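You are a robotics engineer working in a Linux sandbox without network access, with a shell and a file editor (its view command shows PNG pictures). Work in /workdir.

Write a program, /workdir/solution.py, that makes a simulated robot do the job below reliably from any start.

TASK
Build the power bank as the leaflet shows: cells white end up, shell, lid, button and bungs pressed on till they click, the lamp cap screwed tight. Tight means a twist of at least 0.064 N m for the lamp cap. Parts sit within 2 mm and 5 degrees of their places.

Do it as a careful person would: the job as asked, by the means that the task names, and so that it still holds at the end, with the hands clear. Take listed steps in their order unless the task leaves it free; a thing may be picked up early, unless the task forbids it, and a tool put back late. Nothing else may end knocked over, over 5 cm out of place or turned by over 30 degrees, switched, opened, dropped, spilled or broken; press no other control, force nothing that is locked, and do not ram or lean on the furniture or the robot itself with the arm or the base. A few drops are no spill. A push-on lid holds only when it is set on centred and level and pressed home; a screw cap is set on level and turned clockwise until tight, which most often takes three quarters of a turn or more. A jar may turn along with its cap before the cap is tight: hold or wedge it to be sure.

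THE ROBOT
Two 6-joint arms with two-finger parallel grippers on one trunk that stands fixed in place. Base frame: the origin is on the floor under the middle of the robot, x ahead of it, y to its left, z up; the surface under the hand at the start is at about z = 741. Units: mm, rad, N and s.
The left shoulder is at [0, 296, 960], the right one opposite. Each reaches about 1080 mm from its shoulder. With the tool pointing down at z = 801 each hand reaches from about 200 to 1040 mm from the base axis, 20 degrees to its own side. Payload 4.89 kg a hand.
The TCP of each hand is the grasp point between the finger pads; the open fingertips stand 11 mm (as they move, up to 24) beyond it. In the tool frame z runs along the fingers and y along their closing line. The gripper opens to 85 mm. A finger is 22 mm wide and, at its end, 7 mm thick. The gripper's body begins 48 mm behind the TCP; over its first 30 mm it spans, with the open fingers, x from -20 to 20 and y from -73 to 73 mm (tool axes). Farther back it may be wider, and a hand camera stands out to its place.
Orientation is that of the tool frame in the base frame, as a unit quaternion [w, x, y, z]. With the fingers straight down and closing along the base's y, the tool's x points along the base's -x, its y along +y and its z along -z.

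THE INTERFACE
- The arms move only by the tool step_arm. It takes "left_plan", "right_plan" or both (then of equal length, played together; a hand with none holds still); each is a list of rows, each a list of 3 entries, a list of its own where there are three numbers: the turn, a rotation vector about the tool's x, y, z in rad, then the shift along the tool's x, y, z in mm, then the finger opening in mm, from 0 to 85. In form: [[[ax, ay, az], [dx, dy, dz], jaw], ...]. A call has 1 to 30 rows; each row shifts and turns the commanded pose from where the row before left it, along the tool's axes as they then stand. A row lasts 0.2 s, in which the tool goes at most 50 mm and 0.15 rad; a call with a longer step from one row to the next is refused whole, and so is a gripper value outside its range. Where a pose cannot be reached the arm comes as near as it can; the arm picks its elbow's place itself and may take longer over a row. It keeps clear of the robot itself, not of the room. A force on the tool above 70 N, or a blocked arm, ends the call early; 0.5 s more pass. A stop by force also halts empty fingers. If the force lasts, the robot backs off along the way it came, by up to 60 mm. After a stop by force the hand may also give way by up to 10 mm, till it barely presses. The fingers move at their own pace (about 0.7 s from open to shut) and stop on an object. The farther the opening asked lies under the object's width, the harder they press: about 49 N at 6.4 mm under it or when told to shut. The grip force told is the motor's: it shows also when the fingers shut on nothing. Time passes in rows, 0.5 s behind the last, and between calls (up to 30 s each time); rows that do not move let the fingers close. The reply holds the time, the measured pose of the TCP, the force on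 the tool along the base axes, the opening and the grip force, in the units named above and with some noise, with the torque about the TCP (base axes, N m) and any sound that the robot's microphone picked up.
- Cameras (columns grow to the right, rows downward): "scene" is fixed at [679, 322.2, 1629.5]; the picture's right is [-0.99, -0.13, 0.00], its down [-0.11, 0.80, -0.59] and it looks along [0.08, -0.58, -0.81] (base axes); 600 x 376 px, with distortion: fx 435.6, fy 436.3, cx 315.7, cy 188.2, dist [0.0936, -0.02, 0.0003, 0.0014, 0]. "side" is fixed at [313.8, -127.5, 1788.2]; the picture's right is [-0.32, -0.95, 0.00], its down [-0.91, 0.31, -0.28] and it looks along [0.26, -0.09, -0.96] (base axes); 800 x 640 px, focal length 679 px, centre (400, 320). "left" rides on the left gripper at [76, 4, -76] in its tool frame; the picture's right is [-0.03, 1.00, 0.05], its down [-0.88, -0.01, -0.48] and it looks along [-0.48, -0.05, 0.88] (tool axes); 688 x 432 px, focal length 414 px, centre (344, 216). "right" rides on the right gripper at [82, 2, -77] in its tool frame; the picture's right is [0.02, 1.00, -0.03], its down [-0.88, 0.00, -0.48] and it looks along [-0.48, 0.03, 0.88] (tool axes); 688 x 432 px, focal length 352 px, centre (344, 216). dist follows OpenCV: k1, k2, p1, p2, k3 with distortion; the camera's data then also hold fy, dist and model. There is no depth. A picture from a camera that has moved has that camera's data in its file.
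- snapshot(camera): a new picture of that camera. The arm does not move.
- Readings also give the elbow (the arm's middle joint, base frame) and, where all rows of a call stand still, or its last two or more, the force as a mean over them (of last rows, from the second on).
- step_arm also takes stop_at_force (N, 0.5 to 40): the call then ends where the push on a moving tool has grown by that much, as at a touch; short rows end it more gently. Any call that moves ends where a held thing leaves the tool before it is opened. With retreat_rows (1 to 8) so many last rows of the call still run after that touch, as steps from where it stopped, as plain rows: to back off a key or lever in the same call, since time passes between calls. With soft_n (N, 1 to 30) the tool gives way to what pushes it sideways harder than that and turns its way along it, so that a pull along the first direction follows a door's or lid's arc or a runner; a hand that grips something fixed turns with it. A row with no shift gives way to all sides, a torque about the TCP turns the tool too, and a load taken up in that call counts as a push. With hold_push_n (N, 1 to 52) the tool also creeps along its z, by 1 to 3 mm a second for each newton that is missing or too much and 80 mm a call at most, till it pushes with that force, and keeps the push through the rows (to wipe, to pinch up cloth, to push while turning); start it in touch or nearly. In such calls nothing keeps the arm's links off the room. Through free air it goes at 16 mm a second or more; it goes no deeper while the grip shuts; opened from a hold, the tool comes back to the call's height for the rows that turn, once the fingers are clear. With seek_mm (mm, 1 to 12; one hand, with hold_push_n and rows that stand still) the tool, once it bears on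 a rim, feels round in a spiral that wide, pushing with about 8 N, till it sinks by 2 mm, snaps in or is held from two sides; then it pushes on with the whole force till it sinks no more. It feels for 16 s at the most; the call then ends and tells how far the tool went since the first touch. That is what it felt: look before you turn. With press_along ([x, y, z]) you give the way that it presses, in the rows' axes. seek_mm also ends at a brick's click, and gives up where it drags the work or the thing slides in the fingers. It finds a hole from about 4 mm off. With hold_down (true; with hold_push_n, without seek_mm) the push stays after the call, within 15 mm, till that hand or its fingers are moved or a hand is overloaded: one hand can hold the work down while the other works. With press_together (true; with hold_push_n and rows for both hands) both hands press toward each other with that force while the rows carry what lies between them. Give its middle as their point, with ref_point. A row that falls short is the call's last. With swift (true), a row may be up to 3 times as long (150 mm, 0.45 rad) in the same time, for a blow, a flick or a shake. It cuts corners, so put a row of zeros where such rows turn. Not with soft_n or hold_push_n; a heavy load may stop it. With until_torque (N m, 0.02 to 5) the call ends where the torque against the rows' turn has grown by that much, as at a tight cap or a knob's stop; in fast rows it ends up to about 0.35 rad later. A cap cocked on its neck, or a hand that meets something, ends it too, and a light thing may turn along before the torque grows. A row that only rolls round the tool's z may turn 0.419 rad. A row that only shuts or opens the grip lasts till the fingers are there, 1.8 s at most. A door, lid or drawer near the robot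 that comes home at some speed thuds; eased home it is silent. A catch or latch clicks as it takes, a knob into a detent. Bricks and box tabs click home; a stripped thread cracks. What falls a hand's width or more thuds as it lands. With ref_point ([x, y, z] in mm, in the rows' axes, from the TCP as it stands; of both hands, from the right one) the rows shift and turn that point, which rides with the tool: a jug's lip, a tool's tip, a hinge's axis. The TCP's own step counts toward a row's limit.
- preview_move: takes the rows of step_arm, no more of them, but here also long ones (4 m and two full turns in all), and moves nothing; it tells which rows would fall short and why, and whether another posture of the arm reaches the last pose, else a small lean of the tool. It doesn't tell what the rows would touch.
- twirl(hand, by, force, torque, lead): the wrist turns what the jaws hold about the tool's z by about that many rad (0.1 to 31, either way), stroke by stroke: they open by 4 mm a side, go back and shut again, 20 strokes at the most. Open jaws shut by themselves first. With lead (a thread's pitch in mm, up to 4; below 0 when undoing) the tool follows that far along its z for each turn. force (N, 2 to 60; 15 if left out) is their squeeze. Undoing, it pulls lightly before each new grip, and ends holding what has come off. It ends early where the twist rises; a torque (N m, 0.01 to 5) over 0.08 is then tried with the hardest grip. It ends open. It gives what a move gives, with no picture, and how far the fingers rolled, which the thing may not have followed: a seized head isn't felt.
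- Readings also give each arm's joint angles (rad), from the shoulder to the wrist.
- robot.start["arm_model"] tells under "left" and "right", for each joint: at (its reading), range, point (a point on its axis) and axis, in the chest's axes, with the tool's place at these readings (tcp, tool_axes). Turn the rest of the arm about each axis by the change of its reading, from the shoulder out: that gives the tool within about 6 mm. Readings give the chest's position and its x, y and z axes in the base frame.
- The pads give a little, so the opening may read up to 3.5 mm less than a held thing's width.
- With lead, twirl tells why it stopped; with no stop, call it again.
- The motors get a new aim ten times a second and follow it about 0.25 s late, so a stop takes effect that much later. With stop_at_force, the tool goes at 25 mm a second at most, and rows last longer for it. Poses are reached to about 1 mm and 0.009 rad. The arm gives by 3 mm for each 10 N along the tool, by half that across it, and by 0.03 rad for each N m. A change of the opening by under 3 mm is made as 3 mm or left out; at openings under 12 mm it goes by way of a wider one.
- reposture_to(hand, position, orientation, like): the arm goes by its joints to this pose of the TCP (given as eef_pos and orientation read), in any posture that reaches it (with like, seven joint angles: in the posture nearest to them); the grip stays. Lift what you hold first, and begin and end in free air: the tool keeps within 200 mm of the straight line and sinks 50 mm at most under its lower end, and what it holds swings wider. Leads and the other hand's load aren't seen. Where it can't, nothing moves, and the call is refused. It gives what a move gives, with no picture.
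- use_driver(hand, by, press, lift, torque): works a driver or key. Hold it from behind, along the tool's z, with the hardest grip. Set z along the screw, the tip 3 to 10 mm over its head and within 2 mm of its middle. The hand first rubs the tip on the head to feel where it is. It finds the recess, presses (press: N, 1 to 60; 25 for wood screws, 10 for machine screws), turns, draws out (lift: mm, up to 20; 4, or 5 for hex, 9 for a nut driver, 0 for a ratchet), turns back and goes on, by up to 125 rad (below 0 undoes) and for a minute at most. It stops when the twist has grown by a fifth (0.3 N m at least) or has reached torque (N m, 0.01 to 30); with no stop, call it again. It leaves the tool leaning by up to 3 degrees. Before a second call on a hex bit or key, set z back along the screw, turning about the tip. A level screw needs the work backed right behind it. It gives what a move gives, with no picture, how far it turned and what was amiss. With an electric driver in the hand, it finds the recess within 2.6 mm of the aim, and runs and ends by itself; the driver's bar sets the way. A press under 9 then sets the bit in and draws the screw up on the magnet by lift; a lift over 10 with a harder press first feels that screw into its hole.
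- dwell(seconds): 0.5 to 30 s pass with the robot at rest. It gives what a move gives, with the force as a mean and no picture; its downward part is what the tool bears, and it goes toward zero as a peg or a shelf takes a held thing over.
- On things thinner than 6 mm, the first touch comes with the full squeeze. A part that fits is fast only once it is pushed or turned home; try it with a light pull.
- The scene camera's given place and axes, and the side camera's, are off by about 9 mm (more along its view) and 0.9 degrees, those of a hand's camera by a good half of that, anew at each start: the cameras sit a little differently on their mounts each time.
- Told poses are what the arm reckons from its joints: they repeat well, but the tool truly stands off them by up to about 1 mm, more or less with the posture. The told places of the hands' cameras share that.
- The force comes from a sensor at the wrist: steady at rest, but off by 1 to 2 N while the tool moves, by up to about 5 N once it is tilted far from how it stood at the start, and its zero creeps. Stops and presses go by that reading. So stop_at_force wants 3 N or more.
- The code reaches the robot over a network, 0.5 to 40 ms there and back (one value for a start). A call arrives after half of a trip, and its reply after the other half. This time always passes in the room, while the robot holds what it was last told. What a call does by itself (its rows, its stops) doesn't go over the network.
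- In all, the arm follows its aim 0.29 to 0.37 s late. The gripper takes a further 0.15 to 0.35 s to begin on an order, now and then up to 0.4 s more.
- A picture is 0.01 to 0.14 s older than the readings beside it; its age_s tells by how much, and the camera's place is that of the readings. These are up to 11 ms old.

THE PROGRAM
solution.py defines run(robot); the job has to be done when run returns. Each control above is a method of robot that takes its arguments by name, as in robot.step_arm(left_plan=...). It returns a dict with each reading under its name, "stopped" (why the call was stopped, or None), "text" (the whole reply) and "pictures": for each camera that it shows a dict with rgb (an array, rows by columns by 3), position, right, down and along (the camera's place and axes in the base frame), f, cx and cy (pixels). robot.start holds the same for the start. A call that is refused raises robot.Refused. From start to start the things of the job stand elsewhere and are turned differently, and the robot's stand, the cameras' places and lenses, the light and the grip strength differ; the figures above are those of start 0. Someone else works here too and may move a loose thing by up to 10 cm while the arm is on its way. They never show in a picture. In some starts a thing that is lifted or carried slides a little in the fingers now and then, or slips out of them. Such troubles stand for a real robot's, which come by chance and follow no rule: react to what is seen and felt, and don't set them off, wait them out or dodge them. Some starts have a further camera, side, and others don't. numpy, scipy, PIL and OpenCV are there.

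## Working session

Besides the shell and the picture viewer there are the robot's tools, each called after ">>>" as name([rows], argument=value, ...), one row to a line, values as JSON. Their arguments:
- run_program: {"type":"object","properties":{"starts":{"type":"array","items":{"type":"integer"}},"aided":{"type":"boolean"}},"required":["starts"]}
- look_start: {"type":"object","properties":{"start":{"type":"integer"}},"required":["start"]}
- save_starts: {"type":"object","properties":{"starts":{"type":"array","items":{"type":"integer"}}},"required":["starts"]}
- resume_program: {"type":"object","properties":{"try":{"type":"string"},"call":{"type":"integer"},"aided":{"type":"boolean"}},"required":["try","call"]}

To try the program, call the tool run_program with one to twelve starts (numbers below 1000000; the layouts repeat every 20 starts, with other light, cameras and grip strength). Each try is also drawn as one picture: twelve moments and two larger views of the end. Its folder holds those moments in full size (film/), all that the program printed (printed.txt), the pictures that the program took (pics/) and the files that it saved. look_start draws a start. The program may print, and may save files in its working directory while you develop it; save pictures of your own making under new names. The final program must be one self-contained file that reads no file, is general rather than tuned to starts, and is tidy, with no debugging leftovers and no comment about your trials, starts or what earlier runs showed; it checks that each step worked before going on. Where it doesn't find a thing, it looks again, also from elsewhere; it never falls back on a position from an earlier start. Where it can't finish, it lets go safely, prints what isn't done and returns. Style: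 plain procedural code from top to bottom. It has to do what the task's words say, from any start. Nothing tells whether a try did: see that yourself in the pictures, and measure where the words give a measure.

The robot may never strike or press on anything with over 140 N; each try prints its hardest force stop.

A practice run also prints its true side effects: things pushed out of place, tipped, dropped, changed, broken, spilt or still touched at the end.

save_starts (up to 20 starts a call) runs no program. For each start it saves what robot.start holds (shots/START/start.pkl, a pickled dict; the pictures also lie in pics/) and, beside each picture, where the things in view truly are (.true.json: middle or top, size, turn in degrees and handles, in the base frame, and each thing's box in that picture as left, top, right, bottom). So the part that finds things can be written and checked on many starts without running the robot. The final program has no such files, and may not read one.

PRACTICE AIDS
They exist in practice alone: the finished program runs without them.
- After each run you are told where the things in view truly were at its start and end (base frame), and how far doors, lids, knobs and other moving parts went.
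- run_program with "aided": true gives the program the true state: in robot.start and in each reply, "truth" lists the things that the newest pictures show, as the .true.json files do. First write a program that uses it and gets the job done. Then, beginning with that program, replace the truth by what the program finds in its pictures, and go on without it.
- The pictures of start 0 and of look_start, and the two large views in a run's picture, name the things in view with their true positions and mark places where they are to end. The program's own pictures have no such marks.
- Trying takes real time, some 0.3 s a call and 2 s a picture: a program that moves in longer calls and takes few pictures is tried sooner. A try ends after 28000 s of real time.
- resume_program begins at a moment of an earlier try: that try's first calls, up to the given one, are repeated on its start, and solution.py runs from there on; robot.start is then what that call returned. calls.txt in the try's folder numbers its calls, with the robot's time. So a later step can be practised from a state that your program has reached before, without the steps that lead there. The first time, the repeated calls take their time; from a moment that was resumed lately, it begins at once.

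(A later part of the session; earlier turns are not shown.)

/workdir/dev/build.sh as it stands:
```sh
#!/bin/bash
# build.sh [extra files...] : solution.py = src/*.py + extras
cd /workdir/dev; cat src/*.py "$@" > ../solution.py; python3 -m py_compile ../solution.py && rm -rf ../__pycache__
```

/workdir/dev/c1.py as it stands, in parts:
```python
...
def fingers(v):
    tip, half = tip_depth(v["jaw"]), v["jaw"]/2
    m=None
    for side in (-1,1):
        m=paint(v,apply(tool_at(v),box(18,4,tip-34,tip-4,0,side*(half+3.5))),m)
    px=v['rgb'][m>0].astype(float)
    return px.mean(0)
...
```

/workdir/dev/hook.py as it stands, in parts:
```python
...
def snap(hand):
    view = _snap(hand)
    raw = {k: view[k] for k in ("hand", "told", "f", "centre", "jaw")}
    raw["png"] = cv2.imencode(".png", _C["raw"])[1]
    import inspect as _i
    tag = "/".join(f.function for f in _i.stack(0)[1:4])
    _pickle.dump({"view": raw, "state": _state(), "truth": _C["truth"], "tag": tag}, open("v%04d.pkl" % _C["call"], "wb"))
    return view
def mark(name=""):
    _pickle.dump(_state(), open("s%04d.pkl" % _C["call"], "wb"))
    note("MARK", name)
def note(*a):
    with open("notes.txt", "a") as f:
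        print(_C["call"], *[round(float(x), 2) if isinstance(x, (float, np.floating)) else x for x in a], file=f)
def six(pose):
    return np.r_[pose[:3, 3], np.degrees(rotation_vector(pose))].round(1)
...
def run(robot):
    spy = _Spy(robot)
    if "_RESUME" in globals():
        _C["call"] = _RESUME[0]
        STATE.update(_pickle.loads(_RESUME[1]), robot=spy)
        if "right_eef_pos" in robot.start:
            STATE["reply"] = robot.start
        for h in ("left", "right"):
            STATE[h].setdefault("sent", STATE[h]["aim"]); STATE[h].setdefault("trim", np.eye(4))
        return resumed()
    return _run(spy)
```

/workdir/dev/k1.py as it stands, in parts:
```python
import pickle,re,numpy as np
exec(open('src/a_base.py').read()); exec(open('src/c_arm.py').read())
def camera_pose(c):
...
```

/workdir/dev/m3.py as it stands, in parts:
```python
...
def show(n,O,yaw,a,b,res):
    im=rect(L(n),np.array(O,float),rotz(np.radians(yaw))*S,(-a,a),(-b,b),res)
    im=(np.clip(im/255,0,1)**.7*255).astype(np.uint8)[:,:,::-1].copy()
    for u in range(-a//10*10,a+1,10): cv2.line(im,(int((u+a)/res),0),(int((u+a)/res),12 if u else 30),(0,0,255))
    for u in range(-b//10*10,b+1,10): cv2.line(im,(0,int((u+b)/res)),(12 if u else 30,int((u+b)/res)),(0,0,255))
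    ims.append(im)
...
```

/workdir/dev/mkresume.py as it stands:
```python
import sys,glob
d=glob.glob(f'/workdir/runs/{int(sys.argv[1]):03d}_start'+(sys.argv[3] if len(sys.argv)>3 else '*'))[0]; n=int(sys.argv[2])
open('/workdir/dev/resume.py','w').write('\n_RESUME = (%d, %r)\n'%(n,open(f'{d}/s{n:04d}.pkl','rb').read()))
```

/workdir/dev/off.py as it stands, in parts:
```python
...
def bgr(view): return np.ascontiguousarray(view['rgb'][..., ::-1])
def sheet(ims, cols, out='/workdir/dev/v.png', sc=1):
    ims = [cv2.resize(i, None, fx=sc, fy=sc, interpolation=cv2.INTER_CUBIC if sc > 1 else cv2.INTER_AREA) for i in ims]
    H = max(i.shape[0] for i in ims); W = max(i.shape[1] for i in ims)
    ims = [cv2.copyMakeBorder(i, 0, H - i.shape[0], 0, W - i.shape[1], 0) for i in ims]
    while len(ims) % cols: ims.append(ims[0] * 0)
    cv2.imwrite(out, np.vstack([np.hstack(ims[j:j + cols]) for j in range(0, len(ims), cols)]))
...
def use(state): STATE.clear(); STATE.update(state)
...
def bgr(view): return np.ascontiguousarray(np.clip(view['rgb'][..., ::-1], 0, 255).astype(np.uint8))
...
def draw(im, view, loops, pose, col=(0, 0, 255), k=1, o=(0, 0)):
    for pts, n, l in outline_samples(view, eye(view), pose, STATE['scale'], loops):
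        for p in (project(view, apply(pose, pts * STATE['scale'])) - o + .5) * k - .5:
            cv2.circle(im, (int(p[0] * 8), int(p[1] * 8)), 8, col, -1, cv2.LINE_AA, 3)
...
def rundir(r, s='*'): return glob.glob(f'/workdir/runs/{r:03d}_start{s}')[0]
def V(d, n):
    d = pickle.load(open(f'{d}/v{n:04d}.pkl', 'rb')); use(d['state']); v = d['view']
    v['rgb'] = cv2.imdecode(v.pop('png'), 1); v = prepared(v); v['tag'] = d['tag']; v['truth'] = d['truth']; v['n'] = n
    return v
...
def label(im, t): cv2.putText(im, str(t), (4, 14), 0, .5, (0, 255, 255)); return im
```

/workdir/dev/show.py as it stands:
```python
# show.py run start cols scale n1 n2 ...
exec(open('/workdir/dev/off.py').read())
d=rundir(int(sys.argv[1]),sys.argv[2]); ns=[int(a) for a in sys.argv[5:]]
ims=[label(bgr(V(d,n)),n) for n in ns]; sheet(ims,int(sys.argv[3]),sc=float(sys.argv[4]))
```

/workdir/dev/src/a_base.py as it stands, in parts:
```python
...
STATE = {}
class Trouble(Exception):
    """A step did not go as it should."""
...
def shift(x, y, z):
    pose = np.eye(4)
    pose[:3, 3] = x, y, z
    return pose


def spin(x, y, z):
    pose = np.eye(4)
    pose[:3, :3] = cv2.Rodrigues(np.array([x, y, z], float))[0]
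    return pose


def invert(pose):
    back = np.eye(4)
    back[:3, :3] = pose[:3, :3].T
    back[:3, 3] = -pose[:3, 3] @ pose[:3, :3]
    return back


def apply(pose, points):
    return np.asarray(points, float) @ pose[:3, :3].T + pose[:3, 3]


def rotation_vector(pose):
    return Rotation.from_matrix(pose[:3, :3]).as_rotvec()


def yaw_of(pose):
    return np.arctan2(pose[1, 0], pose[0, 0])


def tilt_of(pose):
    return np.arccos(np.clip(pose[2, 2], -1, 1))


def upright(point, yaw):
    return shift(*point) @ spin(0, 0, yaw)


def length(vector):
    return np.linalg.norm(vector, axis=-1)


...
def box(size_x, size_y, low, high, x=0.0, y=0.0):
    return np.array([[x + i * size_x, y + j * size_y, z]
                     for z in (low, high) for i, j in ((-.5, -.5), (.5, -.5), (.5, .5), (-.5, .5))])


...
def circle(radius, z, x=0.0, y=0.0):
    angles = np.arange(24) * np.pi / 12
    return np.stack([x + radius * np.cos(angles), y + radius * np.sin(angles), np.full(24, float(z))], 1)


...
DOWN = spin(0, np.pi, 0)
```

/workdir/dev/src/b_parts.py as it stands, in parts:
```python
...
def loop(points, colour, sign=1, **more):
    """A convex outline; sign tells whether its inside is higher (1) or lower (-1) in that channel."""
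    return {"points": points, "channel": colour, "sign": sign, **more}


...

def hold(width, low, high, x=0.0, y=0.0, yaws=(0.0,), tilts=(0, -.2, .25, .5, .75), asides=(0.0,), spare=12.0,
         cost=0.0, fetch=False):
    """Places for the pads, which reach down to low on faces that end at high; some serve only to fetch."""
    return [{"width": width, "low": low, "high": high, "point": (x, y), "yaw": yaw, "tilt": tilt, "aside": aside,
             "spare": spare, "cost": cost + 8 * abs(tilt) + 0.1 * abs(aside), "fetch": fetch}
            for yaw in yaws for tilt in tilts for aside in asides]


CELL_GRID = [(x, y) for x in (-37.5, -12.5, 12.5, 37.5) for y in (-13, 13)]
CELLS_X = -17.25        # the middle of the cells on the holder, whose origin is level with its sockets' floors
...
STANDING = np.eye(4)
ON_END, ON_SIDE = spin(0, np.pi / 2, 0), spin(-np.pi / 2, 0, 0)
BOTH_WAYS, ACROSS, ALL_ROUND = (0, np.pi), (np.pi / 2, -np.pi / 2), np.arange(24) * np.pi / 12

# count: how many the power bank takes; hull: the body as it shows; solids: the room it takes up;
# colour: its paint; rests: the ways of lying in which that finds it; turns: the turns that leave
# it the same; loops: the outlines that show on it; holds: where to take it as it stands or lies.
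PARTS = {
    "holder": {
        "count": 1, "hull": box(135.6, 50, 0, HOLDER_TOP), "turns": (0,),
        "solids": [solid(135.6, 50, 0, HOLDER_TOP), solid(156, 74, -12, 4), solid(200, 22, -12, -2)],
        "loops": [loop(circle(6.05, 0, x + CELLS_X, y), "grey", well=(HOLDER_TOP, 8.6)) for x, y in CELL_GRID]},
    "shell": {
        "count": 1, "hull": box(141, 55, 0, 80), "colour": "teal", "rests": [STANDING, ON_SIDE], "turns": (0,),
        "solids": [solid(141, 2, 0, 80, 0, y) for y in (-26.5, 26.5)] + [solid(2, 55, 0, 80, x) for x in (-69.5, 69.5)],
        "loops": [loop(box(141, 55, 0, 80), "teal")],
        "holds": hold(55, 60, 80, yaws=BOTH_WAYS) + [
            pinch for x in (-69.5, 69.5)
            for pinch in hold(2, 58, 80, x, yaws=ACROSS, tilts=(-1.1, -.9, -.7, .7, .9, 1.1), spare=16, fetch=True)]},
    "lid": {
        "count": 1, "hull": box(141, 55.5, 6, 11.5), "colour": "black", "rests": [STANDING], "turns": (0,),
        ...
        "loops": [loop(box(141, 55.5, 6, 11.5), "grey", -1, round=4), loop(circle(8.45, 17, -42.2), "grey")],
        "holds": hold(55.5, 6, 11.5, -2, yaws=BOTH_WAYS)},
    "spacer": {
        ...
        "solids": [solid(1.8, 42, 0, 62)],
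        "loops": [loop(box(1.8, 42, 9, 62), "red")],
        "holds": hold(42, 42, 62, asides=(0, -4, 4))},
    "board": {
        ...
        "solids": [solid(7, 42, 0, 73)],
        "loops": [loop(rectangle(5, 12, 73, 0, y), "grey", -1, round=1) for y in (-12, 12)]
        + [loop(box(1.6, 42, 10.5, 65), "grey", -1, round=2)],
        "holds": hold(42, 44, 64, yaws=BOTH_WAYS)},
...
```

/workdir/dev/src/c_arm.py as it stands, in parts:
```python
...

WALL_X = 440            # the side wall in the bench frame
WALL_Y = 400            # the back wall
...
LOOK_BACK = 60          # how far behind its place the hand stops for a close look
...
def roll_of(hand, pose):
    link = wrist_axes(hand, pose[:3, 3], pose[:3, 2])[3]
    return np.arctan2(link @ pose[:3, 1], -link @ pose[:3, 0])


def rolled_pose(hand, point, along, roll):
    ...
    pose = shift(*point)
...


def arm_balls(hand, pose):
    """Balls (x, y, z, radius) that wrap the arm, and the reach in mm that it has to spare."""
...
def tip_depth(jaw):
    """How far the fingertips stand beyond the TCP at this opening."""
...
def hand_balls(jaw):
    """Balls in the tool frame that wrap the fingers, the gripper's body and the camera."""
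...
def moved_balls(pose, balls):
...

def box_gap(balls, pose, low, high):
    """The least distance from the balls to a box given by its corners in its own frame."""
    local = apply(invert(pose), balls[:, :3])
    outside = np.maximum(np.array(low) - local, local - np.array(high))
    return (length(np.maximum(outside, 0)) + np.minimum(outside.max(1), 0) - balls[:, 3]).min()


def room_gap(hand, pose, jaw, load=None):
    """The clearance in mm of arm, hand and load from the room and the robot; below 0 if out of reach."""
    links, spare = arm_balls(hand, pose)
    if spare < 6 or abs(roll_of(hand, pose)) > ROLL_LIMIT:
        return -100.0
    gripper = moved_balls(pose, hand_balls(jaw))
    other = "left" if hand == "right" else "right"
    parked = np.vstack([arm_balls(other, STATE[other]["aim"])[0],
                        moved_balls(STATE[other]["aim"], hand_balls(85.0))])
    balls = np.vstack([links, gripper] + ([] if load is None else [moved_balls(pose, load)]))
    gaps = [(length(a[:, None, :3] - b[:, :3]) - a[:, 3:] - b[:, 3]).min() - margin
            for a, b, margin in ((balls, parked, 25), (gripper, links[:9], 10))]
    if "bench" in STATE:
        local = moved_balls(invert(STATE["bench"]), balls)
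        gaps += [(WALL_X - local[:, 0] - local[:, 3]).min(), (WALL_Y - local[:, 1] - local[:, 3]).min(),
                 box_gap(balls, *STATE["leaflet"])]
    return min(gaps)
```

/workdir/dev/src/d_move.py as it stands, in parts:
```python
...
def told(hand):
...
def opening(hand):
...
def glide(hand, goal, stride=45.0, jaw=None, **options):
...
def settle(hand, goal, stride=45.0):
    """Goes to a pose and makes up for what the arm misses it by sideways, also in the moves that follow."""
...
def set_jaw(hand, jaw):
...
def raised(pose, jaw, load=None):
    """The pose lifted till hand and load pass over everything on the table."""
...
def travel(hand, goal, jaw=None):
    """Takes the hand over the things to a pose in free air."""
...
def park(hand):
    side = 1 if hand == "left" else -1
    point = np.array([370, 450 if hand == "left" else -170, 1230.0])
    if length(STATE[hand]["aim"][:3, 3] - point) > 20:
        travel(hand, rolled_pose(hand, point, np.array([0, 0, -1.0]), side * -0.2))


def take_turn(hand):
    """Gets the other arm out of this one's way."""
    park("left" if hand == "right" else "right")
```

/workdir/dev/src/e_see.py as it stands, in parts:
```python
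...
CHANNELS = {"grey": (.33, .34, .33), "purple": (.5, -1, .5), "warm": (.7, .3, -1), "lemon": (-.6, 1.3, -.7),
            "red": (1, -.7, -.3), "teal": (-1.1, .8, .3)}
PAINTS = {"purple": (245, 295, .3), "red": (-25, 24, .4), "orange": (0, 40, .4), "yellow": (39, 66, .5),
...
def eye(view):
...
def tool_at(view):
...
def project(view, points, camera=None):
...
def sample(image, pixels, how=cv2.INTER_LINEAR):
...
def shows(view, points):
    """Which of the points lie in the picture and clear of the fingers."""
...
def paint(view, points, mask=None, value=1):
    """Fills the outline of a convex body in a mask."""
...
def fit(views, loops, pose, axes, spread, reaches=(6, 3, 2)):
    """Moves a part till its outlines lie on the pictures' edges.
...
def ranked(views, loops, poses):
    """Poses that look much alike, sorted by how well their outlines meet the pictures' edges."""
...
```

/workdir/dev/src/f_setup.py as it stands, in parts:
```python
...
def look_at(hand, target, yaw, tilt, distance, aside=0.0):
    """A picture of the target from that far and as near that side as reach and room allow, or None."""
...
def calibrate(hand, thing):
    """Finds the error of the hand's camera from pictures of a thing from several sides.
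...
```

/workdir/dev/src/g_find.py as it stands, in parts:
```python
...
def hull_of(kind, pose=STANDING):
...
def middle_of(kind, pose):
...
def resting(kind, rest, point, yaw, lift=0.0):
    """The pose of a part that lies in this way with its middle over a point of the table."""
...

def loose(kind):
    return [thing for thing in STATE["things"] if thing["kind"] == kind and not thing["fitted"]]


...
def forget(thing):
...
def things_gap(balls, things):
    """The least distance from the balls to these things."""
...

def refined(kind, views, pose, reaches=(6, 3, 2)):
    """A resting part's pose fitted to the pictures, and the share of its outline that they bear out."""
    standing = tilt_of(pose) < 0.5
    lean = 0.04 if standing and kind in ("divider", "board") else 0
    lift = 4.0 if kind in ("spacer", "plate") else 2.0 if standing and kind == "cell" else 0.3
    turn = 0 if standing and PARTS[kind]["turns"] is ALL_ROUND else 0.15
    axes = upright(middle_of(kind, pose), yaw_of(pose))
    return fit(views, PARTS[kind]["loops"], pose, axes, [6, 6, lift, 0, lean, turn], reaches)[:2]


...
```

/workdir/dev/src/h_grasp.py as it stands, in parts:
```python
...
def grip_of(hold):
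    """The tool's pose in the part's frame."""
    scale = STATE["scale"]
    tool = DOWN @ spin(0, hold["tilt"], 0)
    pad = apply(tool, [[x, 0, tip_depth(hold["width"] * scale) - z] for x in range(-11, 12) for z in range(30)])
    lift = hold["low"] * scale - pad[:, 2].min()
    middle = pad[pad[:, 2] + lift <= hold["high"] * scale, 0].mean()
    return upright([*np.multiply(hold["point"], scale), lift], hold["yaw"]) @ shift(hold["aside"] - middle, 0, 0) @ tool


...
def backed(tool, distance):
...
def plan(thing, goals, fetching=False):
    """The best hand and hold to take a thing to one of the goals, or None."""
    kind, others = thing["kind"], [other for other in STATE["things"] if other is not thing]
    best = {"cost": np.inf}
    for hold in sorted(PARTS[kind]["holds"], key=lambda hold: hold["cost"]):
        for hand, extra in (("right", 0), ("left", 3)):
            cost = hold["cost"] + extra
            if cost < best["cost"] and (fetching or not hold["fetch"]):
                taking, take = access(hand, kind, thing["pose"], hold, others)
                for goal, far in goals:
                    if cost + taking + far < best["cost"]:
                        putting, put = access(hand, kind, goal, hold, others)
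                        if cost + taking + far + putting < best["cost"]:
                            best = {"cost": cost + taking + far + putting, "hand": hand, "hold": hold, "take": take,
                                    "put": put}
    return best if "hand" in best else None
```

View /workdir/dev/v.png

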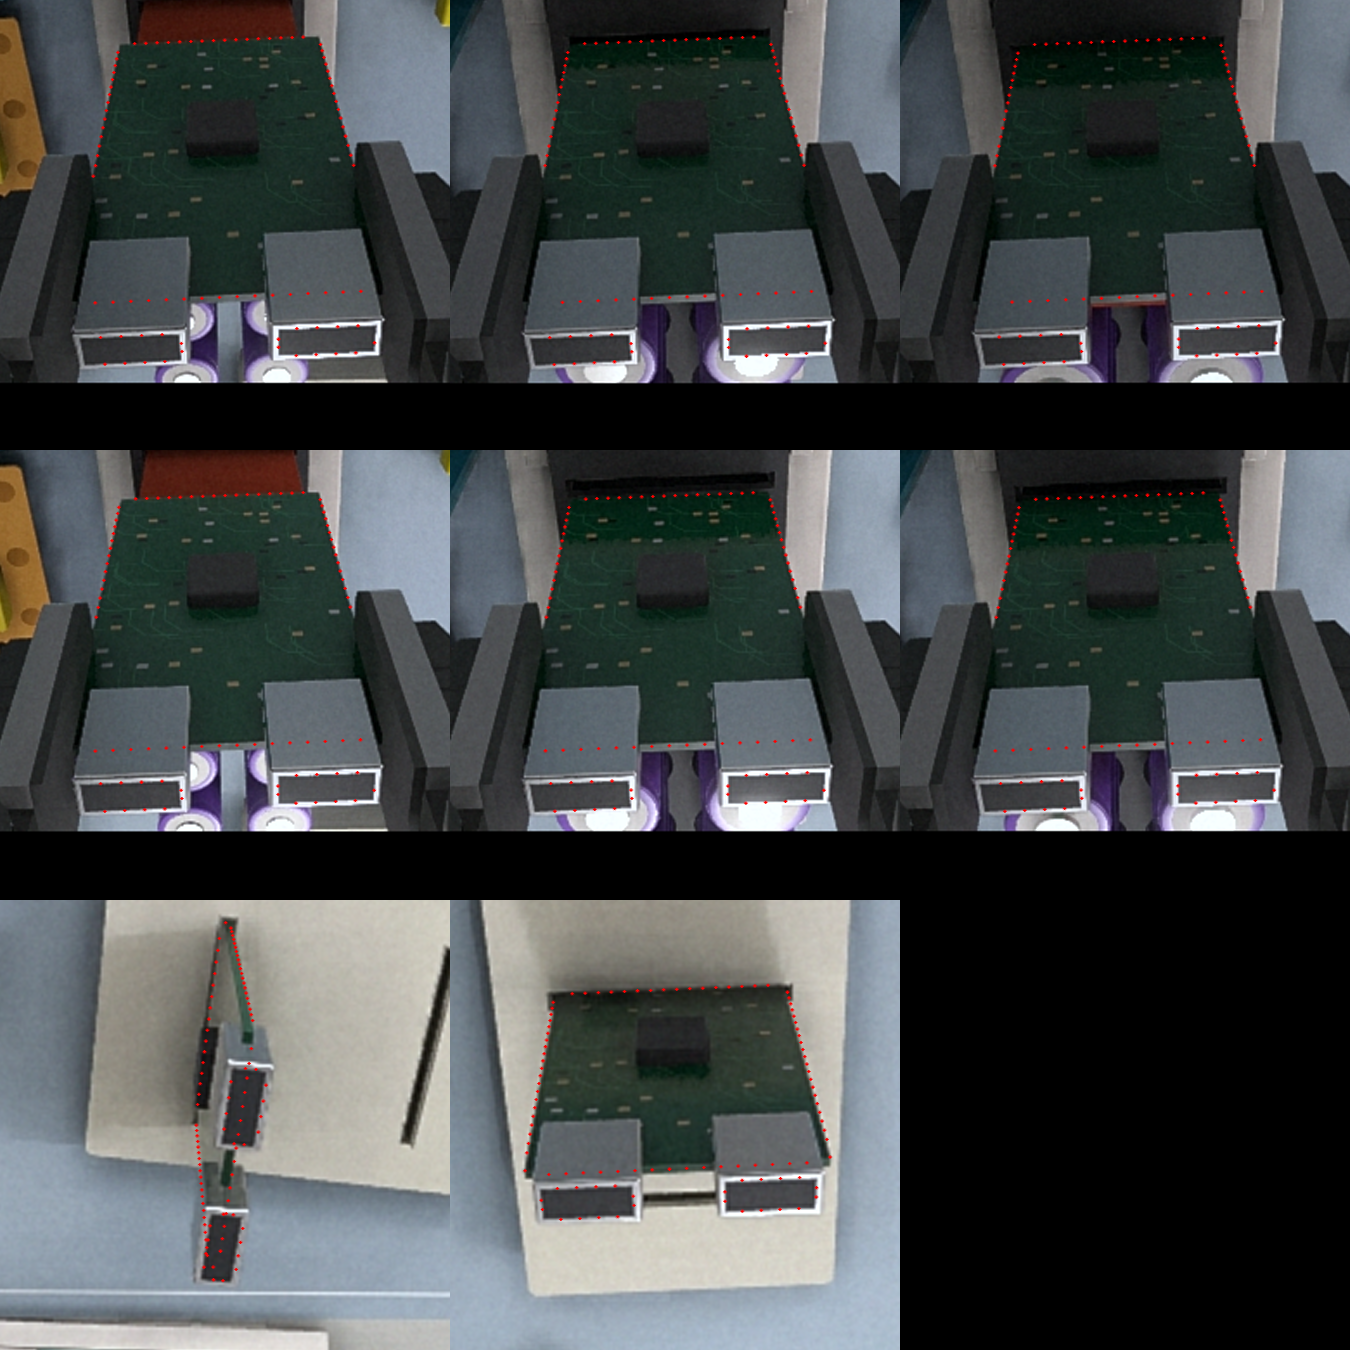

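```bash
cd /workdir/dev; python3 - <<'E'
p='src/b_parts.py'; t=open(p).read()
old=t[t.index('def hold('):t.index('CELL_GRID =')]
t=t.replace(old,'''def hold(width, low, high, points=((0, 0),), yaws=(0,), tilts=(0, -.2, .25, .5, .75), asides=(0,), cost=0, **more):
    """Places for the pads, which reach down to low on faces that end at high.

    spare: how much wider the fingers open; squeeze: how much narrower they shut;
    fetch: it serves only to bring the part nearer; frame: the part is turned by this first.
    """
    return [{"width": width, "low": low, "high": high, "point": point, "yaw": yaw, "tilt": tilt, "aside": aside,
             "cost": cost + 8 * abs(tilt) + 0.1 * abs(aside), "spare": 12, "squeeze": 20, "fetch": False,
             "frame": np.eye(4), **more} for point in points for yaw in yaws for tilt in tilts for aside in asides]


''')
old=t[t.index('''"holds": hold(55, 60, 80'''):t.index('    "lid": {')]
t=t.replace(old,'''"holds": hold(55, 60, 80, yaws=BOTH_WAYS)
        + hold(2, 58, 80, END_WALLS, ACROSS, SLANTS, spare=16, fetch=True)
        + hold(2, -22, 0, END_WALLS, ACROSS, SLANTS, spare=16, fetch=True, frame=DOWN)},
''')
t=t.replace('hold(55.5, 6, 11.5, -2, yaws=BOTH_WAYS)','hold(55.5, 6, 11.5, yaws=BOTH_WAYS)')
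t=t.replace('hold(42, 42, 62, asides=(0, -4, 4))','hold(42, 42, 62, asides=(0, -4, 4), squeeze=2.5)')
t=t.replace('''

# count: how''','''
END_WALLS, SLANTS = ((-69.5, 0), (69.5, 0)), (-1.1, -.9, -.7, .7, .9, 1.1)

# count: how''')
t=t.replace('''"grey", -1, round=1) for y in (-12, 12)]
        + [loop(box(1.6, 42, 10.5, 65), "grey", -1, round=2)],''','''"grey", -1, round=1) for y in (-12, 12)]
        + [loop(box(1.6, 41.6, 0, 65), "green", round=2)],''')
t=t.replace('''[loop(box(1.8, 42, 9, 62), "red")]''','''[loop(box(1.8, 42, 0, 62), "red")]''')
open(p,'w').write(t)
p='src/e_see.py'; t=open(p).read()
t=t.replace('''"teal": (-1.1, .8, .3)}''','''"teal": (-1.1, .8, .3), "green": (-.9, 1.5, -.6)}''')
open(p,'w').write(t)
p='src/h_grasp.py'; t=open(p).read()
t=t.replace('''    return upright([*np.multiply(hold["point"], scale), lift], hold["yaw"]) @ shift(hold["aside"] - middle, 0, 0) @ tool''','''    place = upright([*np.multiply(hold["point"], scale), lift], hold["yaw"])
    return invert(hold["frame"]) @ place @ shift(hold["aside"] - middle, 0, 0) @ tool''')
t=t.replace('''                                    "put": put}''','''                                    "goal": put @ invert(grip_of(hold))}''')
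open(p,'w').write(t)
E
cat > src/i_carry.py <<'E'
# ---------------------------------------------------------------- picking up and setting down

def close_looks(hand, hover, jaw):
    """Two pictures of what lies before the hand at this pose: one from the side, then one from there."""
    high = backed(hover, (raised(hover, jaw) - hover)[2, 3] / -hover[2, 2])
    views = []
    for roll in sorted((1.3, -1.3, 0.7, -0.7), key=lambda roll: (-abs(roll), abs(roll_of(hand, hover) + roll))):
        side = raised(high @ spin(0, 0, roll), jaw)
        if not views and room_gap(hand, side, jaw) > 8:
            travel(hand, side, jaw)
            views.append(snap(hand))
    travel(hand, hover, jaw)
    return views + [snap(hand)]


def pick_up(thing, way):
    """Takes a thing in the planned way, after a close look at it."""
    kind, hand, hold = thing["kind"], way["hand"], way["hold"]
    width, grip = hold["width"] * STATE["scale"], invert(thing["pose"]) @ way["take"]
    take_turn(hand)
    if not STATE[hand]["calibrated"]:
        calibrate(hand, thing)
    views = close_looks(hand, backed(way["take"], LOOK_BACK), 85)
    pose, share = refined(kind, views, thing["pose"], (10, 5, 3, 2))
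    note(kind, hand, hold["tilt"], hold["aside"], "cost", way["cost"], "share", share, six(invert(thing["pose"]) @ pose), "z", pose[2, 3] - STATE["table"])
    thing["pose"] = pose
    take = pose @ grip
    set_jaw(hand, width + hold["spare"])
    settle(hand, backed(take, 30))
    if glide(hand, take, 4, stop_at_force=6):
        raise Trouble(f"the fingers met something at the {kind}")
    set_jaw(hand, width - hold["squeeze"])
    note("grip", opening(hand) - width, STATE["reply"][hand + "_force"])
    snap(hand)
    miss = invert(told(hand)) @ take
    STATE[hand]["load"] = {
        "kind": kind, "hold": hold, "balls": np.column_stack([hull_of(kind), np.full(len(hull_of(kind)), 2.0)]),
        "grip": shift(miss[0, 3], 0, miss[2, 3]) @ spin(0, rotation_vector(miss)[1], 0) @ invert(grip_of(hold))}
    forget(thing)
    glide(hand, shift(0, 0, 25) @ take, 5)


def look_in_hand(hand):
    """Measures how the load sits in the fingers."""
    load = STATE[hand]["load"]
    view = {**snap(hand), "told": STATE[hand]["mount"]}
    loops = PARTS[load["kind"]]["loops"]
    pads = shift(0, 0, tip_depth(opening(hand)) - 8)
    grip = ranked([view], loops, [pads @ shift(x, 0, 0) @ spin(0, turn, 0) @ invert(pads) @ load["grip"]
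                                  for x in np.arange(-2, 2.1, 0.5) for turn in np.arange(-0.06, 0.061, 0.01)])[0]
    grip, share, _, _ = fit([view], loops, grip, pads, [2, 0.3, 0, 0.003, 0.05, 0.003], (4, 2, 2))
    free, share2, _, _ = fit([view], loops, grip, pads, [3, 0.3, 3, 0.003, 0.05, 0.003], (6, 3, 2))
    note("in hand", share, six(grip @ invert(load["grip"])), (grip - load["grip"])[:3, 3], "free", share2, (free - load["grip"])[:3, 3])
    if load["kind"] in ("board", "divider"):
        load["grip"] = grip


def holding_at(hand, pose):
    """The tool's pose that brings the load to this pose."""
    return pose @ invert(STATE[hand]["load"]["grip"])


def let_go(hand):
    """Opens the fingers and draws them off the load. Returns where that was left."""
    load, tool = STATE[hand]["load"], told(hand)
    STATE[hand]["load"] = None
    set_jaw(hand, load["hold"]["width"] * STATE["scale"] + load["hold"]["spare"] - 2)
    glide(hand, backed(STATE[hand]["aim"], 45), 9)
    return tool @ load["grip"]


def free_places(kind, rests):
    """Poses for the part where a fresh picture shows bare table before the holder, each with a cost."""
    take_turn("right")
    bench, radius = STATE["bench"], length(np.ptp(hull_of(kind), axis=0)[:2]) / 2 + 25
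    view = look_at("right", apply(bench, [-60, -210, 0]), yaw_of(bench) + np.pi / 2, 0.25, 440)
    image = np.log(cv2.GaussianBlur(view["rgb"], (0, 0), 1.2) + 25)
    edges = cv2.morphologyEx(image, cv2.MORPH_GRADIENT, np.ones((3, 3))).max(2) > 0.06
    places = []
    for x in range(-300, 201, 25):
        for y in range(-280, -119, 20):
            ring = apply(bench, circle(radius, 0, x, y))
            if shows(view, ring).all() and things_gap(np.array([[*ring.mean(0), radius]]), STATE["things"]) > 5:
                places.append((200 * edges[paint(view, ring) > 0].mean() + np.hypot(x + 80, y + 200) / 200, x, y))
    note("free", np.array(sorted(places)[:3]).ravel())
    yaws = (0,) if PARTS[kind]["turns"] is ALL_ROUND else np.arange(12) * np.pi / 6
    return [(resting(kind, rest, apply(bench, [x, y, 0]), yaw), cost + extra)
            for rest, extra in rests for cost, x, y in sorted(places)[:12:3] for yaw in yaws]


def set_down(hand, goal):
    """Lowers the load till it stands on the table and lets go."""
    kind = STATE[hand]["load"]["kind"]
    travel(hand, holding_at(hand, shift(0, 0, 50) @ goal))
    look_in_hand(hand)
    glide(hand, holding_at(hand, shift(0, 0, 8) @ goal), 10)
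    glide(hand, holding_at(hand, shift(0, 0, -6) @ goal), 1, stop_at_force=4)
    pose = let_go(hand)
    note("set down", six(invert(goal) @ pose))
    STATE["things"].append({"kind": kind, "pose": goal, "share": 1.0, "fitted": False})


def fetch(thing):
    """Brings a thing to a free place, upright if that can be done."""
    kind, pose = thing["kind"], thing["pose"]
    rests = [(STANDING, 0)] + ([(shift(*-pose[:3, 3]) @ pose, 15)] if tilt_of(pose) > 0.5 else [])
    way = plan(thing, free_places(kind, rests), fetching=True)
    if way is None:
        raise Trouble(f"no hand gets at the {kind}")
    pick_up(thing, way)
    set_down(way["hand"], way["goal"])


E
cat > t1.py <<'E'
def force(hand): return np.array(STATE["reply"][hand + "_force"])

def trial(kind, x, y, z, above, below, n=6, press=0, release=True):
    H, s = STATE["things"][0]["pose"], STATE["scale"]
    goal = H @ shift(x * s, y * s, z * s)
    for _ in range(3):
        thing = loose(kind)[0]
        way = plan(thing, [(goal, 0)])
        if way and (way["cost"] < 6 or kind in ("board", "divider")): break
        fetch(thing)
    hand = way["hand"]
    pick_up(thing, way)
    goal = way["goal"]
    travel(hand, holding_at(hand, shift(0, 0, above + 40) @ goal))
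    look_in_hand(hand)
    put = holding_at(hand, goal)
    settle(hand, shift(0, 0, above) @ put, 10)
    note("hover miss", six(invert(shift(0, 0, above) @ put) @ told(hand)))
    snap(hand)
    st = glide(hand, shift(0, 0, -below) @ put, 1, stop_at_force=n)
    note("down", st, six(invert(put) @ told(hand)), "z", z + (told(hand) - put)[2, 3] / s, force(hand))
    snap(hand)
    mark("down " + kind)
    if not release: return hand
    goal = let_go(hand)
    views = close_looks(hand, backed(put, LOOK_BACK), 85)
    pose, share, _, _ = fit(views, PARTS[kind]["loops"], goal, goal, [3, 3, 3, .05, .05, .05])
    note("placed", share, six(invert(H) @ pose) / [s, s, s, 1, 1, 1])
    STATE["things"].append({"kind": kind, "pose": goal, "fitted": True})
    mark(kind)

def run(robot): pass

def resumed():
    STATE["right"]["load"] = None
    trial("divider", 38, 0, 0, 16, 8)
    trial("board", 56, 0, 0, 16, 8, n=12)
    trial("spacer", CELLS_X, 0, 58, 11, 8, n=8)
    trial("plate", CELLS_X, 0, 68, 12, 8, n=8)
E
./build.sh t1.py hook.py resume.py
```

```text
(no output)
```

>>> resume_program(try="013_start21", call=193)

```text
start 21: the program ran to its end; ended at 623 s after 180 calls; force stops 0; side effects: none; picture: runs/017_start21/film.png
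truly, at the start (base frame, mm): purple cell middle [625.0, 54.0, 781.0], turned -103.0 degrees; purple cell middle [854.0, -33.0, 781.0], turned -28.0 degrees; purple cell middle [734.0, -16.0, 785.0], turned -18.0 degrees; purple cell middle [778.0, -26.0, 785.0], turned -121.0 degrees; purple cell middle [724.0, -59.0, 785.0], turned 6.0 degrees; purple cell middle [768.0, -69.0, 785.0], turned -63.0 degrees; purple cell middle [638.0, -153.0, 781.0], turned -92.0 degrees; purple cell middle [710.0, -167.0, 781.0], turned 79.0 degrees; fibre divider middle [892.0, -131.0, 784.0], turned -106.0 degrees; charging board middle [879.0, -176.0, 790.0], turned -106.0 degrees; cell spacer middle [942.0, -21.0, 754.0], turned 114.0 degrees; contact plate middle [842.0, -282.0, 762.0], turned -98.0 degrees; case shell middle [834.0, -431.0, 775.0], turned -88.0 degrees; case lid middle [747.0, -608.0, 755.0], turned 67.0 degrees; lamp cap middle [648.0, -389.0, 754.0], turned 43.0 degrees; button cap middle [503.0, -506.0, 751.0], turned -89.0 degrees
truly, at the end (base frame, mm): purple cell middle [744.0, -251.0, 794.0], turned -68.0 degrees; purple cell middle [777.0, -229.0, 794.0], turned -53.0 degrees; purple cell middle [739.0, -278.0, 794.0], turned 17.0 degrees; purple cell middle [763.0, -310.0, 794.0], turned 169.0 degrees; purple cell middle [768.0, -283.0, 794.0], turned -64.0 degrees; purple cell middle [735.0, -305.0, 794.0], turned -29.0 degrees; purple cell middle [749.0, -225.0, 794.0], turned -101.0 degrees; purple cell middle [772.0, -256.0, 794.0], turned 9.0 degrees; fibre divider middle [746.0, -326.0, 792.0], turned -100.0 degrees; charging board middle [742.0, -345.0, 798.0], turned -100.0 degrees; cell spacer middle [756.0, -267.0, 829.0],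 turned 80.0 degrees; contact plate middle [756.0, -268.0, 837.0], turned -100.0 degrees; case shell middle [834.0, -431.0, 775.0], turned -88.0 degrees; case lid middle [747.0, -608.0, 755.0], turned 67.0 degrees; lamp cap middle [648.0, -389.0, 754.0], turned 43.0 degrees; button cap middle [503.0, -506.0, 751.0], turned -89.0 degrees
```

```bash
cd /workdir/runs/017_start21; cat notes.txt
```

```text
197 divider right 0 0 cost 0.93 share 0.8 [ 0.6 -0.7  0.5 -0.  -1.   0.6] z 3.46
208 grip 0.15 [0.2, 0.6, 0.7]
212 in hand 1.0 [-0.  -0.2  0.  -0.   0.1  0.1] [ 0.14 -0.16  0.  ] free 1.0 [-0.24 -0.15  0.77]
217 hover miss [-0.1 -0.2  0.2 -0.2 -0.1  0. ]
219 down True [ 0.2 -0.1  0.7 -0.2 -0.1  0. ] z -0.62 [0.2 0.3 1.3]
220 MARK down divider
226 placed 0.82 [ 38.07   0.09  -0.28   0.7   -0.2  179.9 ]
226 MARK divider
230 board right 0 0 cost 0.79 share 0.42 [ 3.   0.1  0.3 -0.  -1.9  0.4] z 4.32
235 grip -0.35 [1.2, 0.6, 1.7]
239 in hand 0.73 [ 0.4 -0.2  0.   0.  -0.2  0.2] [ 0.07 -0.18  0.  ] free 0.8 [-0.4  -0.16  0.96]
247 hover miss [-0.6  0.8 -0.1  0.2  0.1  0. ]
249 down True [-0.1 -0.  -0.1  0.1  0.1  0. ] z 0.06 [0.8 0.6 1.2]
250 MARK down board
256 placed 0.6 [55.91  0.18 -0.09  0.1  -1.1  -0.5 ]
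256 MARK board
258 free [   0.1   -75.   -220.      0.14 -100.   -220.      0.18  -50.   -220.  ]
276 spacer left 0.75 0 cost 10.64 share 0.88 [0.  0.4 0.4 0.  0.  0.1] z 0.21
281 grip -0.45 [-0.5, -0.3, 2.4]
285 in hand 0.34 [ 1.5  0.6  0.   0.  -1.5 -0. ] [ 0.87  0.63 -0.38] free 0.34 [ 1.2   0.73 -0.98]
289 set down [-0.2 -2.6  0.2 -0.2  0.1  0.2]
292 free [   0.56   25.   -240.      0.6    25.   -260.      0.66   50.   -220.  ]
296 spacer right 0 0 cost 1.19 share 0.77 [-0.4 -2.2  0.2 -0.  -0.  -0.3] z 0.17
304 grip -0.15 [0.1, 0.4, 1.1]
308 in hand 0.45 [ 0.6  0.1  0.  -0.7  0.5  0. ] [ 0.81  0.33 -0.  ] free 0.46 [0.3  0.43 0.23]
312 set down [ 0.4 -1.7  0.5 -0.2 -0.1  0.2]
316 spacer right 0 0 cost 0.64 share 0.72 [ 0.8 -1.3 -0.4  0.   0.   0.1] z -0.41
322 grip -0.15 [0.6, 0.1, 0.1]
326 in hand 0.42 [ 0.1  0.4  0.  -0.   0.5  0.1] [ 0.29  0.4  -0.  ] free 0.37 [ 1.9  -0.07 -2.02]
334 hover miss [-0.4  0.7 -0.3  0.3 -0.1  0.1]
336 down True [-0.4 -0.1  1.7  0.3 -0.1  0.1] z 56.43 [0.2 0.5 0.7]
337 MARK down spacer
343 placed 0.5 [-17.19   0.    57.2   -0.    -2.8  179.8 ]
343 MARK spacer
347 plate right 0 0 cost 1.86 share 0.96 [-0.4 -0.2  0.4  0.   0.   0. ] z 10.81
352 grip 0.28 [0.0, 1.1, 0.9]
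356 in hand 0.71 [ 0.7 -0.2  0.   0.  -1.1 -0.1] [ 0.12 -0.18  0.  ] free 0.77 [ 0.12 -0.16  0.57]
364 hover miss [ 0.6 -0.1 -0.4 -0.  -0.1 -0.1]
366 down True [ 0.6  0.   1.4 -0.2  0.1 -0.1] z 66.72 [0.3 0.5 0.8]
367 MARK down plate
373 placed 0.95 [ -16.63    0.18   66.45   -0.3    -0.8  -179.9 ]
373 MARK plate
```

```bash
cd /workdir/dev; cat > q.py <<'E'
exec(open('off.py').read())
d=rundir(17); ims=[]
for n in (285,308,335,337,356,365):
    v=V(d,n); h=v['hand']; ld=STATE[h]['load']; im=bgr(v); draw(im,v,PARTS[ld['kind']]['loops'],tool_at(v)@ld['grip']); ims.append(label(im,n))
for n in (343,373): ims.append(label(bgr(V(d,n)),n))
sheet(ims,2,sc=.85)
E
python3 q.py
```

```text
(no output)
```

View /workdir/dev/v.png

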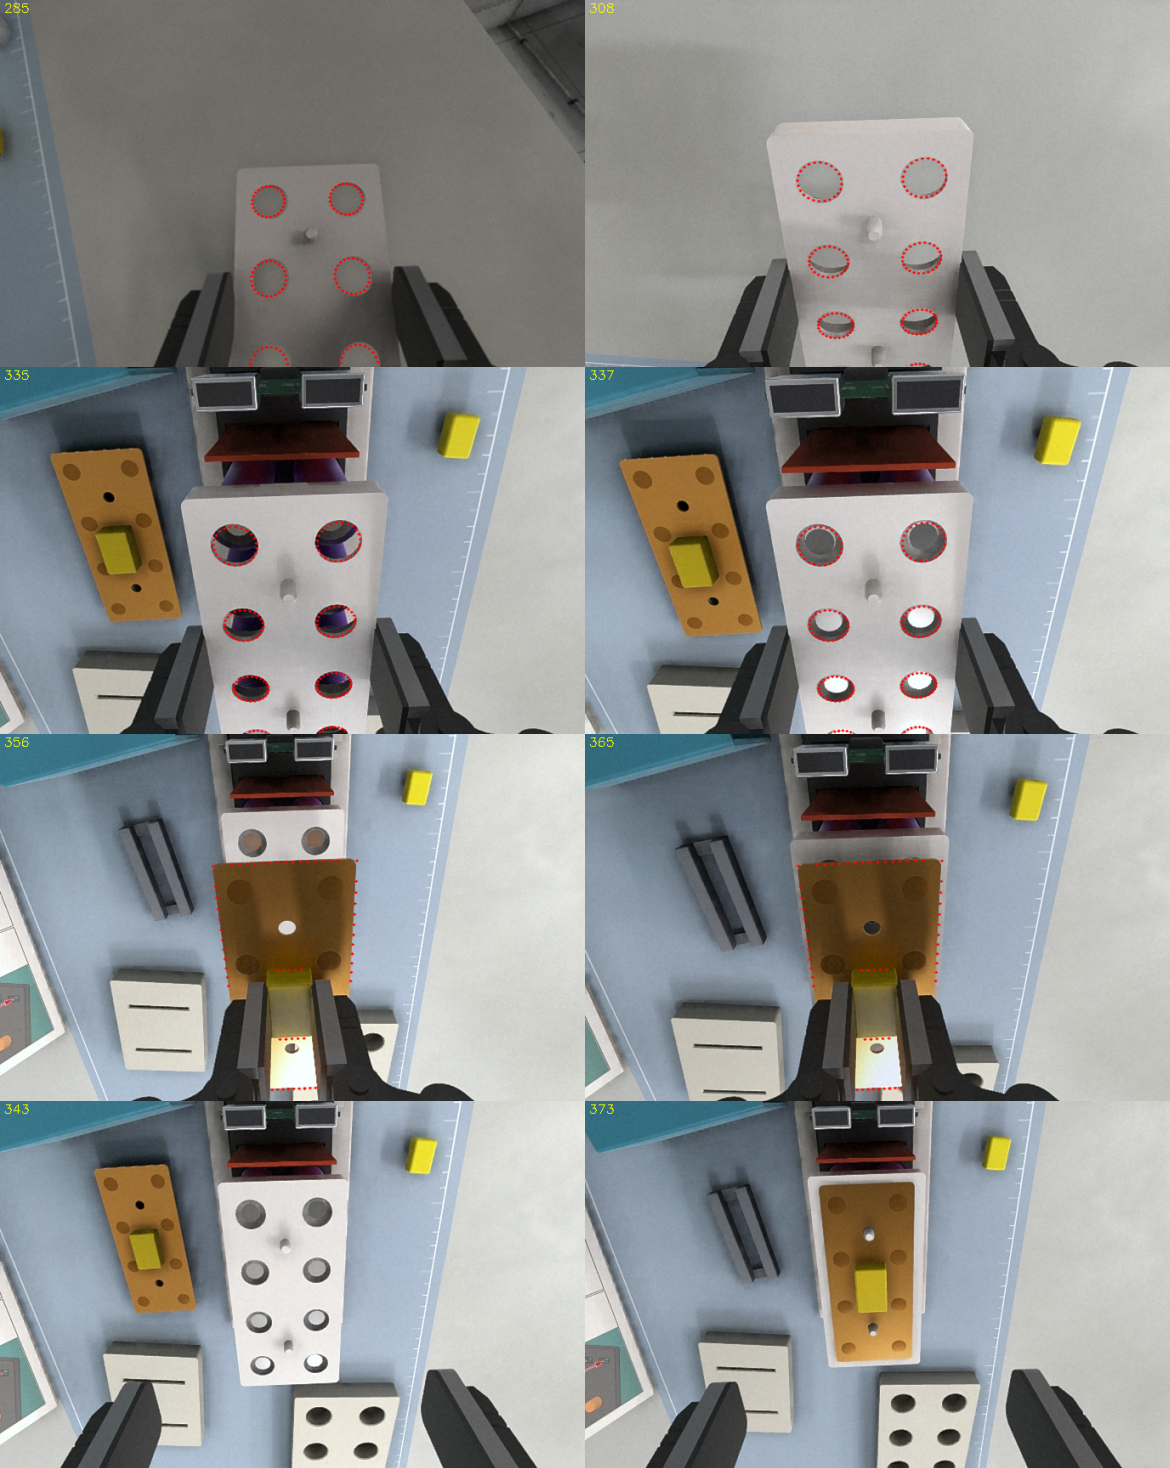

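```bash
cd /workdir/dev
cat > q.py <<'E'
exec(open('off.py').read())
S=pickle.load(open('things.pkl','rb')); ims=[]
for s in (20,21,22,23,24,27,29,36):
    Vs=views(s,('survey','calib','case shell')); use(S[s]); P=loose('shell')[0]['pose']; sc=STATE['scale']
    for side in (-1,1):
        X,Z=np.meshgrid(np.arange(-75,75,.5),np.arange(85,-5,-.5)); pts=apply(P,np.stack([-side*X,0*X+27.5*side,Z],-1)*sc)
        best=None
        for t,v,st in Vs:
            if v['hand']=='left' and s==20: continue
            e=apply(invert(P),eye(v)[:3,3])-[0,27*side,40]; q=side*e[1]/length(e)**2*shows(v,pts).mean()**3
            if q>0.0005 and (best is None or q>best[0]): best=q,v
        if best: ims.append(label(sample(bgr(best[1]),project(best[1],pts)),f'{s} {side}'))
sheet(ims,4)
E
python3 q.py
```

```text
(no output)
```

View /workdir/dev/v.png

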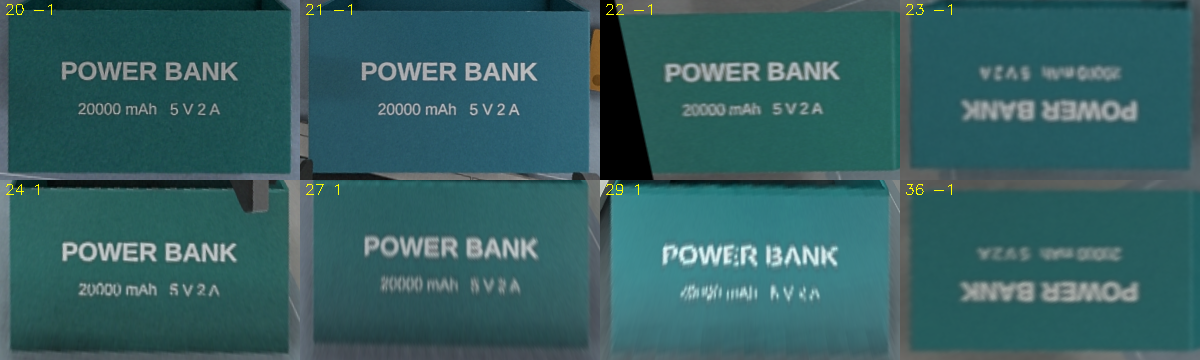

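```bash
cd /workdir/dev; python3 - <<'E'
p='src/b_parts.py'; t=open(p).read()
t=t.replace('"rests": [STANDING, ON_SIDE], "turns": (0,),','"rests": [STANDING, ON_SIDE], "turns": BOTH_WAYS,')
t=t.replace('hold(55, 60, 80, yaws=BOTH_WAYS)','hold(55, 60, 80)').replace('END_WALLS, ACROSS','[(69.5, 0)], ACROSS').replace('END_WALLS, SLANTS = ((-69.5, 0), (69.5, 0)), (','SLANTS = (')
open(p,'w').write(t)
p='src/g_find.py'; t=open(p).read()
t=t.replace('''def refined(''','''def lettering(views, shell):
    """How brightly the large letters stand out where they are on a shell with this pose."""
    contrasts = [0.0]
    for view in views:
        source = apply(invert(shell), eye(view)[:3, 3])
        rows = apply(shell, np.array([[[x, 27.5 * np.sign(source[1]), z] for x in range(-44, 45)]
                                      for z in (40, 46, 48, 50, 52, 59)]) * STATE["scale"])
        seen = shows(view, rows).all(0)
        if abs(source[1]) > 30 + 0.25 * length(source) and seen.mean() > 0.5:
            shades = sample(view["rgb"], project(view, rows))[:, seen, 0].mean(1)
            contrasts.append(shades[1:-1].mean() - shades[[0, -1]].mean())
    return sum(contrasts)


def refined(''')
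t=t.replace('''    return fit(views, PARTS[kind]["loops"], pose, axes, [6, 6, lift, 0, lean, turn], reaches)[:2]
''','''    pose, share, _, _ = fit(views, PARTS[kind]["loops"], pose, axes, [6, 6, lift, 0, lean, turn], reaches)
    if kind == "shell" and lettering(views, end_for_end(kind, pose)) > lettering(views, pose) + 3:
        pose = end_for_end(kind, pose)
    return pose, share
''')
t=t.replace('''def loose(''','''def end_for_end(kind, pose):
    return pose @ shift(*2 * middle_of(kind, STANDING)) @ DOWN


def loose(''')
open(p,'w').write(t)
p='src/i_carry.py'; t=open(p).read()
t=t.replace('''([(shift(*-pose[:3, 3]) @ pose, 15)] if tilt_of(pose) > 0.5 else [])''','''([(PARTS[kind]["rests"][-1], 15)] if tilt_of(pose) > 0.5 else [])''')
t=t.replace('''    glide(hand, holding_at(hand, shift(0, 0, 8) @ goal), 10)''','''    settle(hand, holding_at(hand, shift(0, 0, 8) @ goal), 10)''')
open(p,'w').write(t)
p='src/c_arm.py'; t=open(p).read()
t=t.replace('''    other = "left" if hand == "right" else "right"
    parked = np.vstack([arm_balls(other, STATE[other]["aim"])[0],
                        moved_balls(STATE[other]["aim"], hand_balls(85.0))])
''','''    parked = STATE[OTHER[hand]]["parked"]
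''')
t=t.replace('''def box_gap(''','''def note_parked(hand):
    """Notes the room that an arm takes up while the other one works."""
    pose = STATE[hand]["aim"]
    STATE[hand]["parked"] = np.vstack([arm_balls(hand, pose)[0], moved_balls(pose, hand_balls(85.0))])


def box_gap(''')
t=t.replace('''WALL_X = 440 ''','''OTHER = {"left": "right", "right": "left"}
WALL_X = 440 ''')
open(p,'w').write(t)
p='src/d_move.py'; t=open(p).read()
t=t.replace('''side * -0.2))
''','''side * -0.2), 85)
    note_parked(hand)
''').replace('''park("left" if hand == "right" else "right")''','park(OTHER[hand])')
open(p,'w').write(t)
p='hook.py'; t=open(p).read()
t=t.replace('''STATE[h].setdefault("trim", np.eye(4))
''','''STATE[h].setdefault("trim", np.eye(4))
            if "parked" not in STATE[h]:
                a = STATE[h]["aim"]; STATE[h]["aim"] = rolled_pose(h, np.array([370, 450 if h == "left" else -170, 1230.0]), np.array([0, 0, -1.0]), 0); note_parked(h); STATE[h]["aim"] = a
''')
open(p,'w').write(t)
t=open('t1.py').read()
t=t[:t.index('def resumed')]+'''def resumed():
    trial("shell", 0, 0, 0, 80, 8, n=10, release=False)
'''
open('t1.py','w').write(t)
E
python3 mkresume.py 17 373; ./build.sh t1.py hook.py resume.py; tail -1 ../runs/017_start21/calls.txt
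```

```text
373 622.9 s snapshot
```

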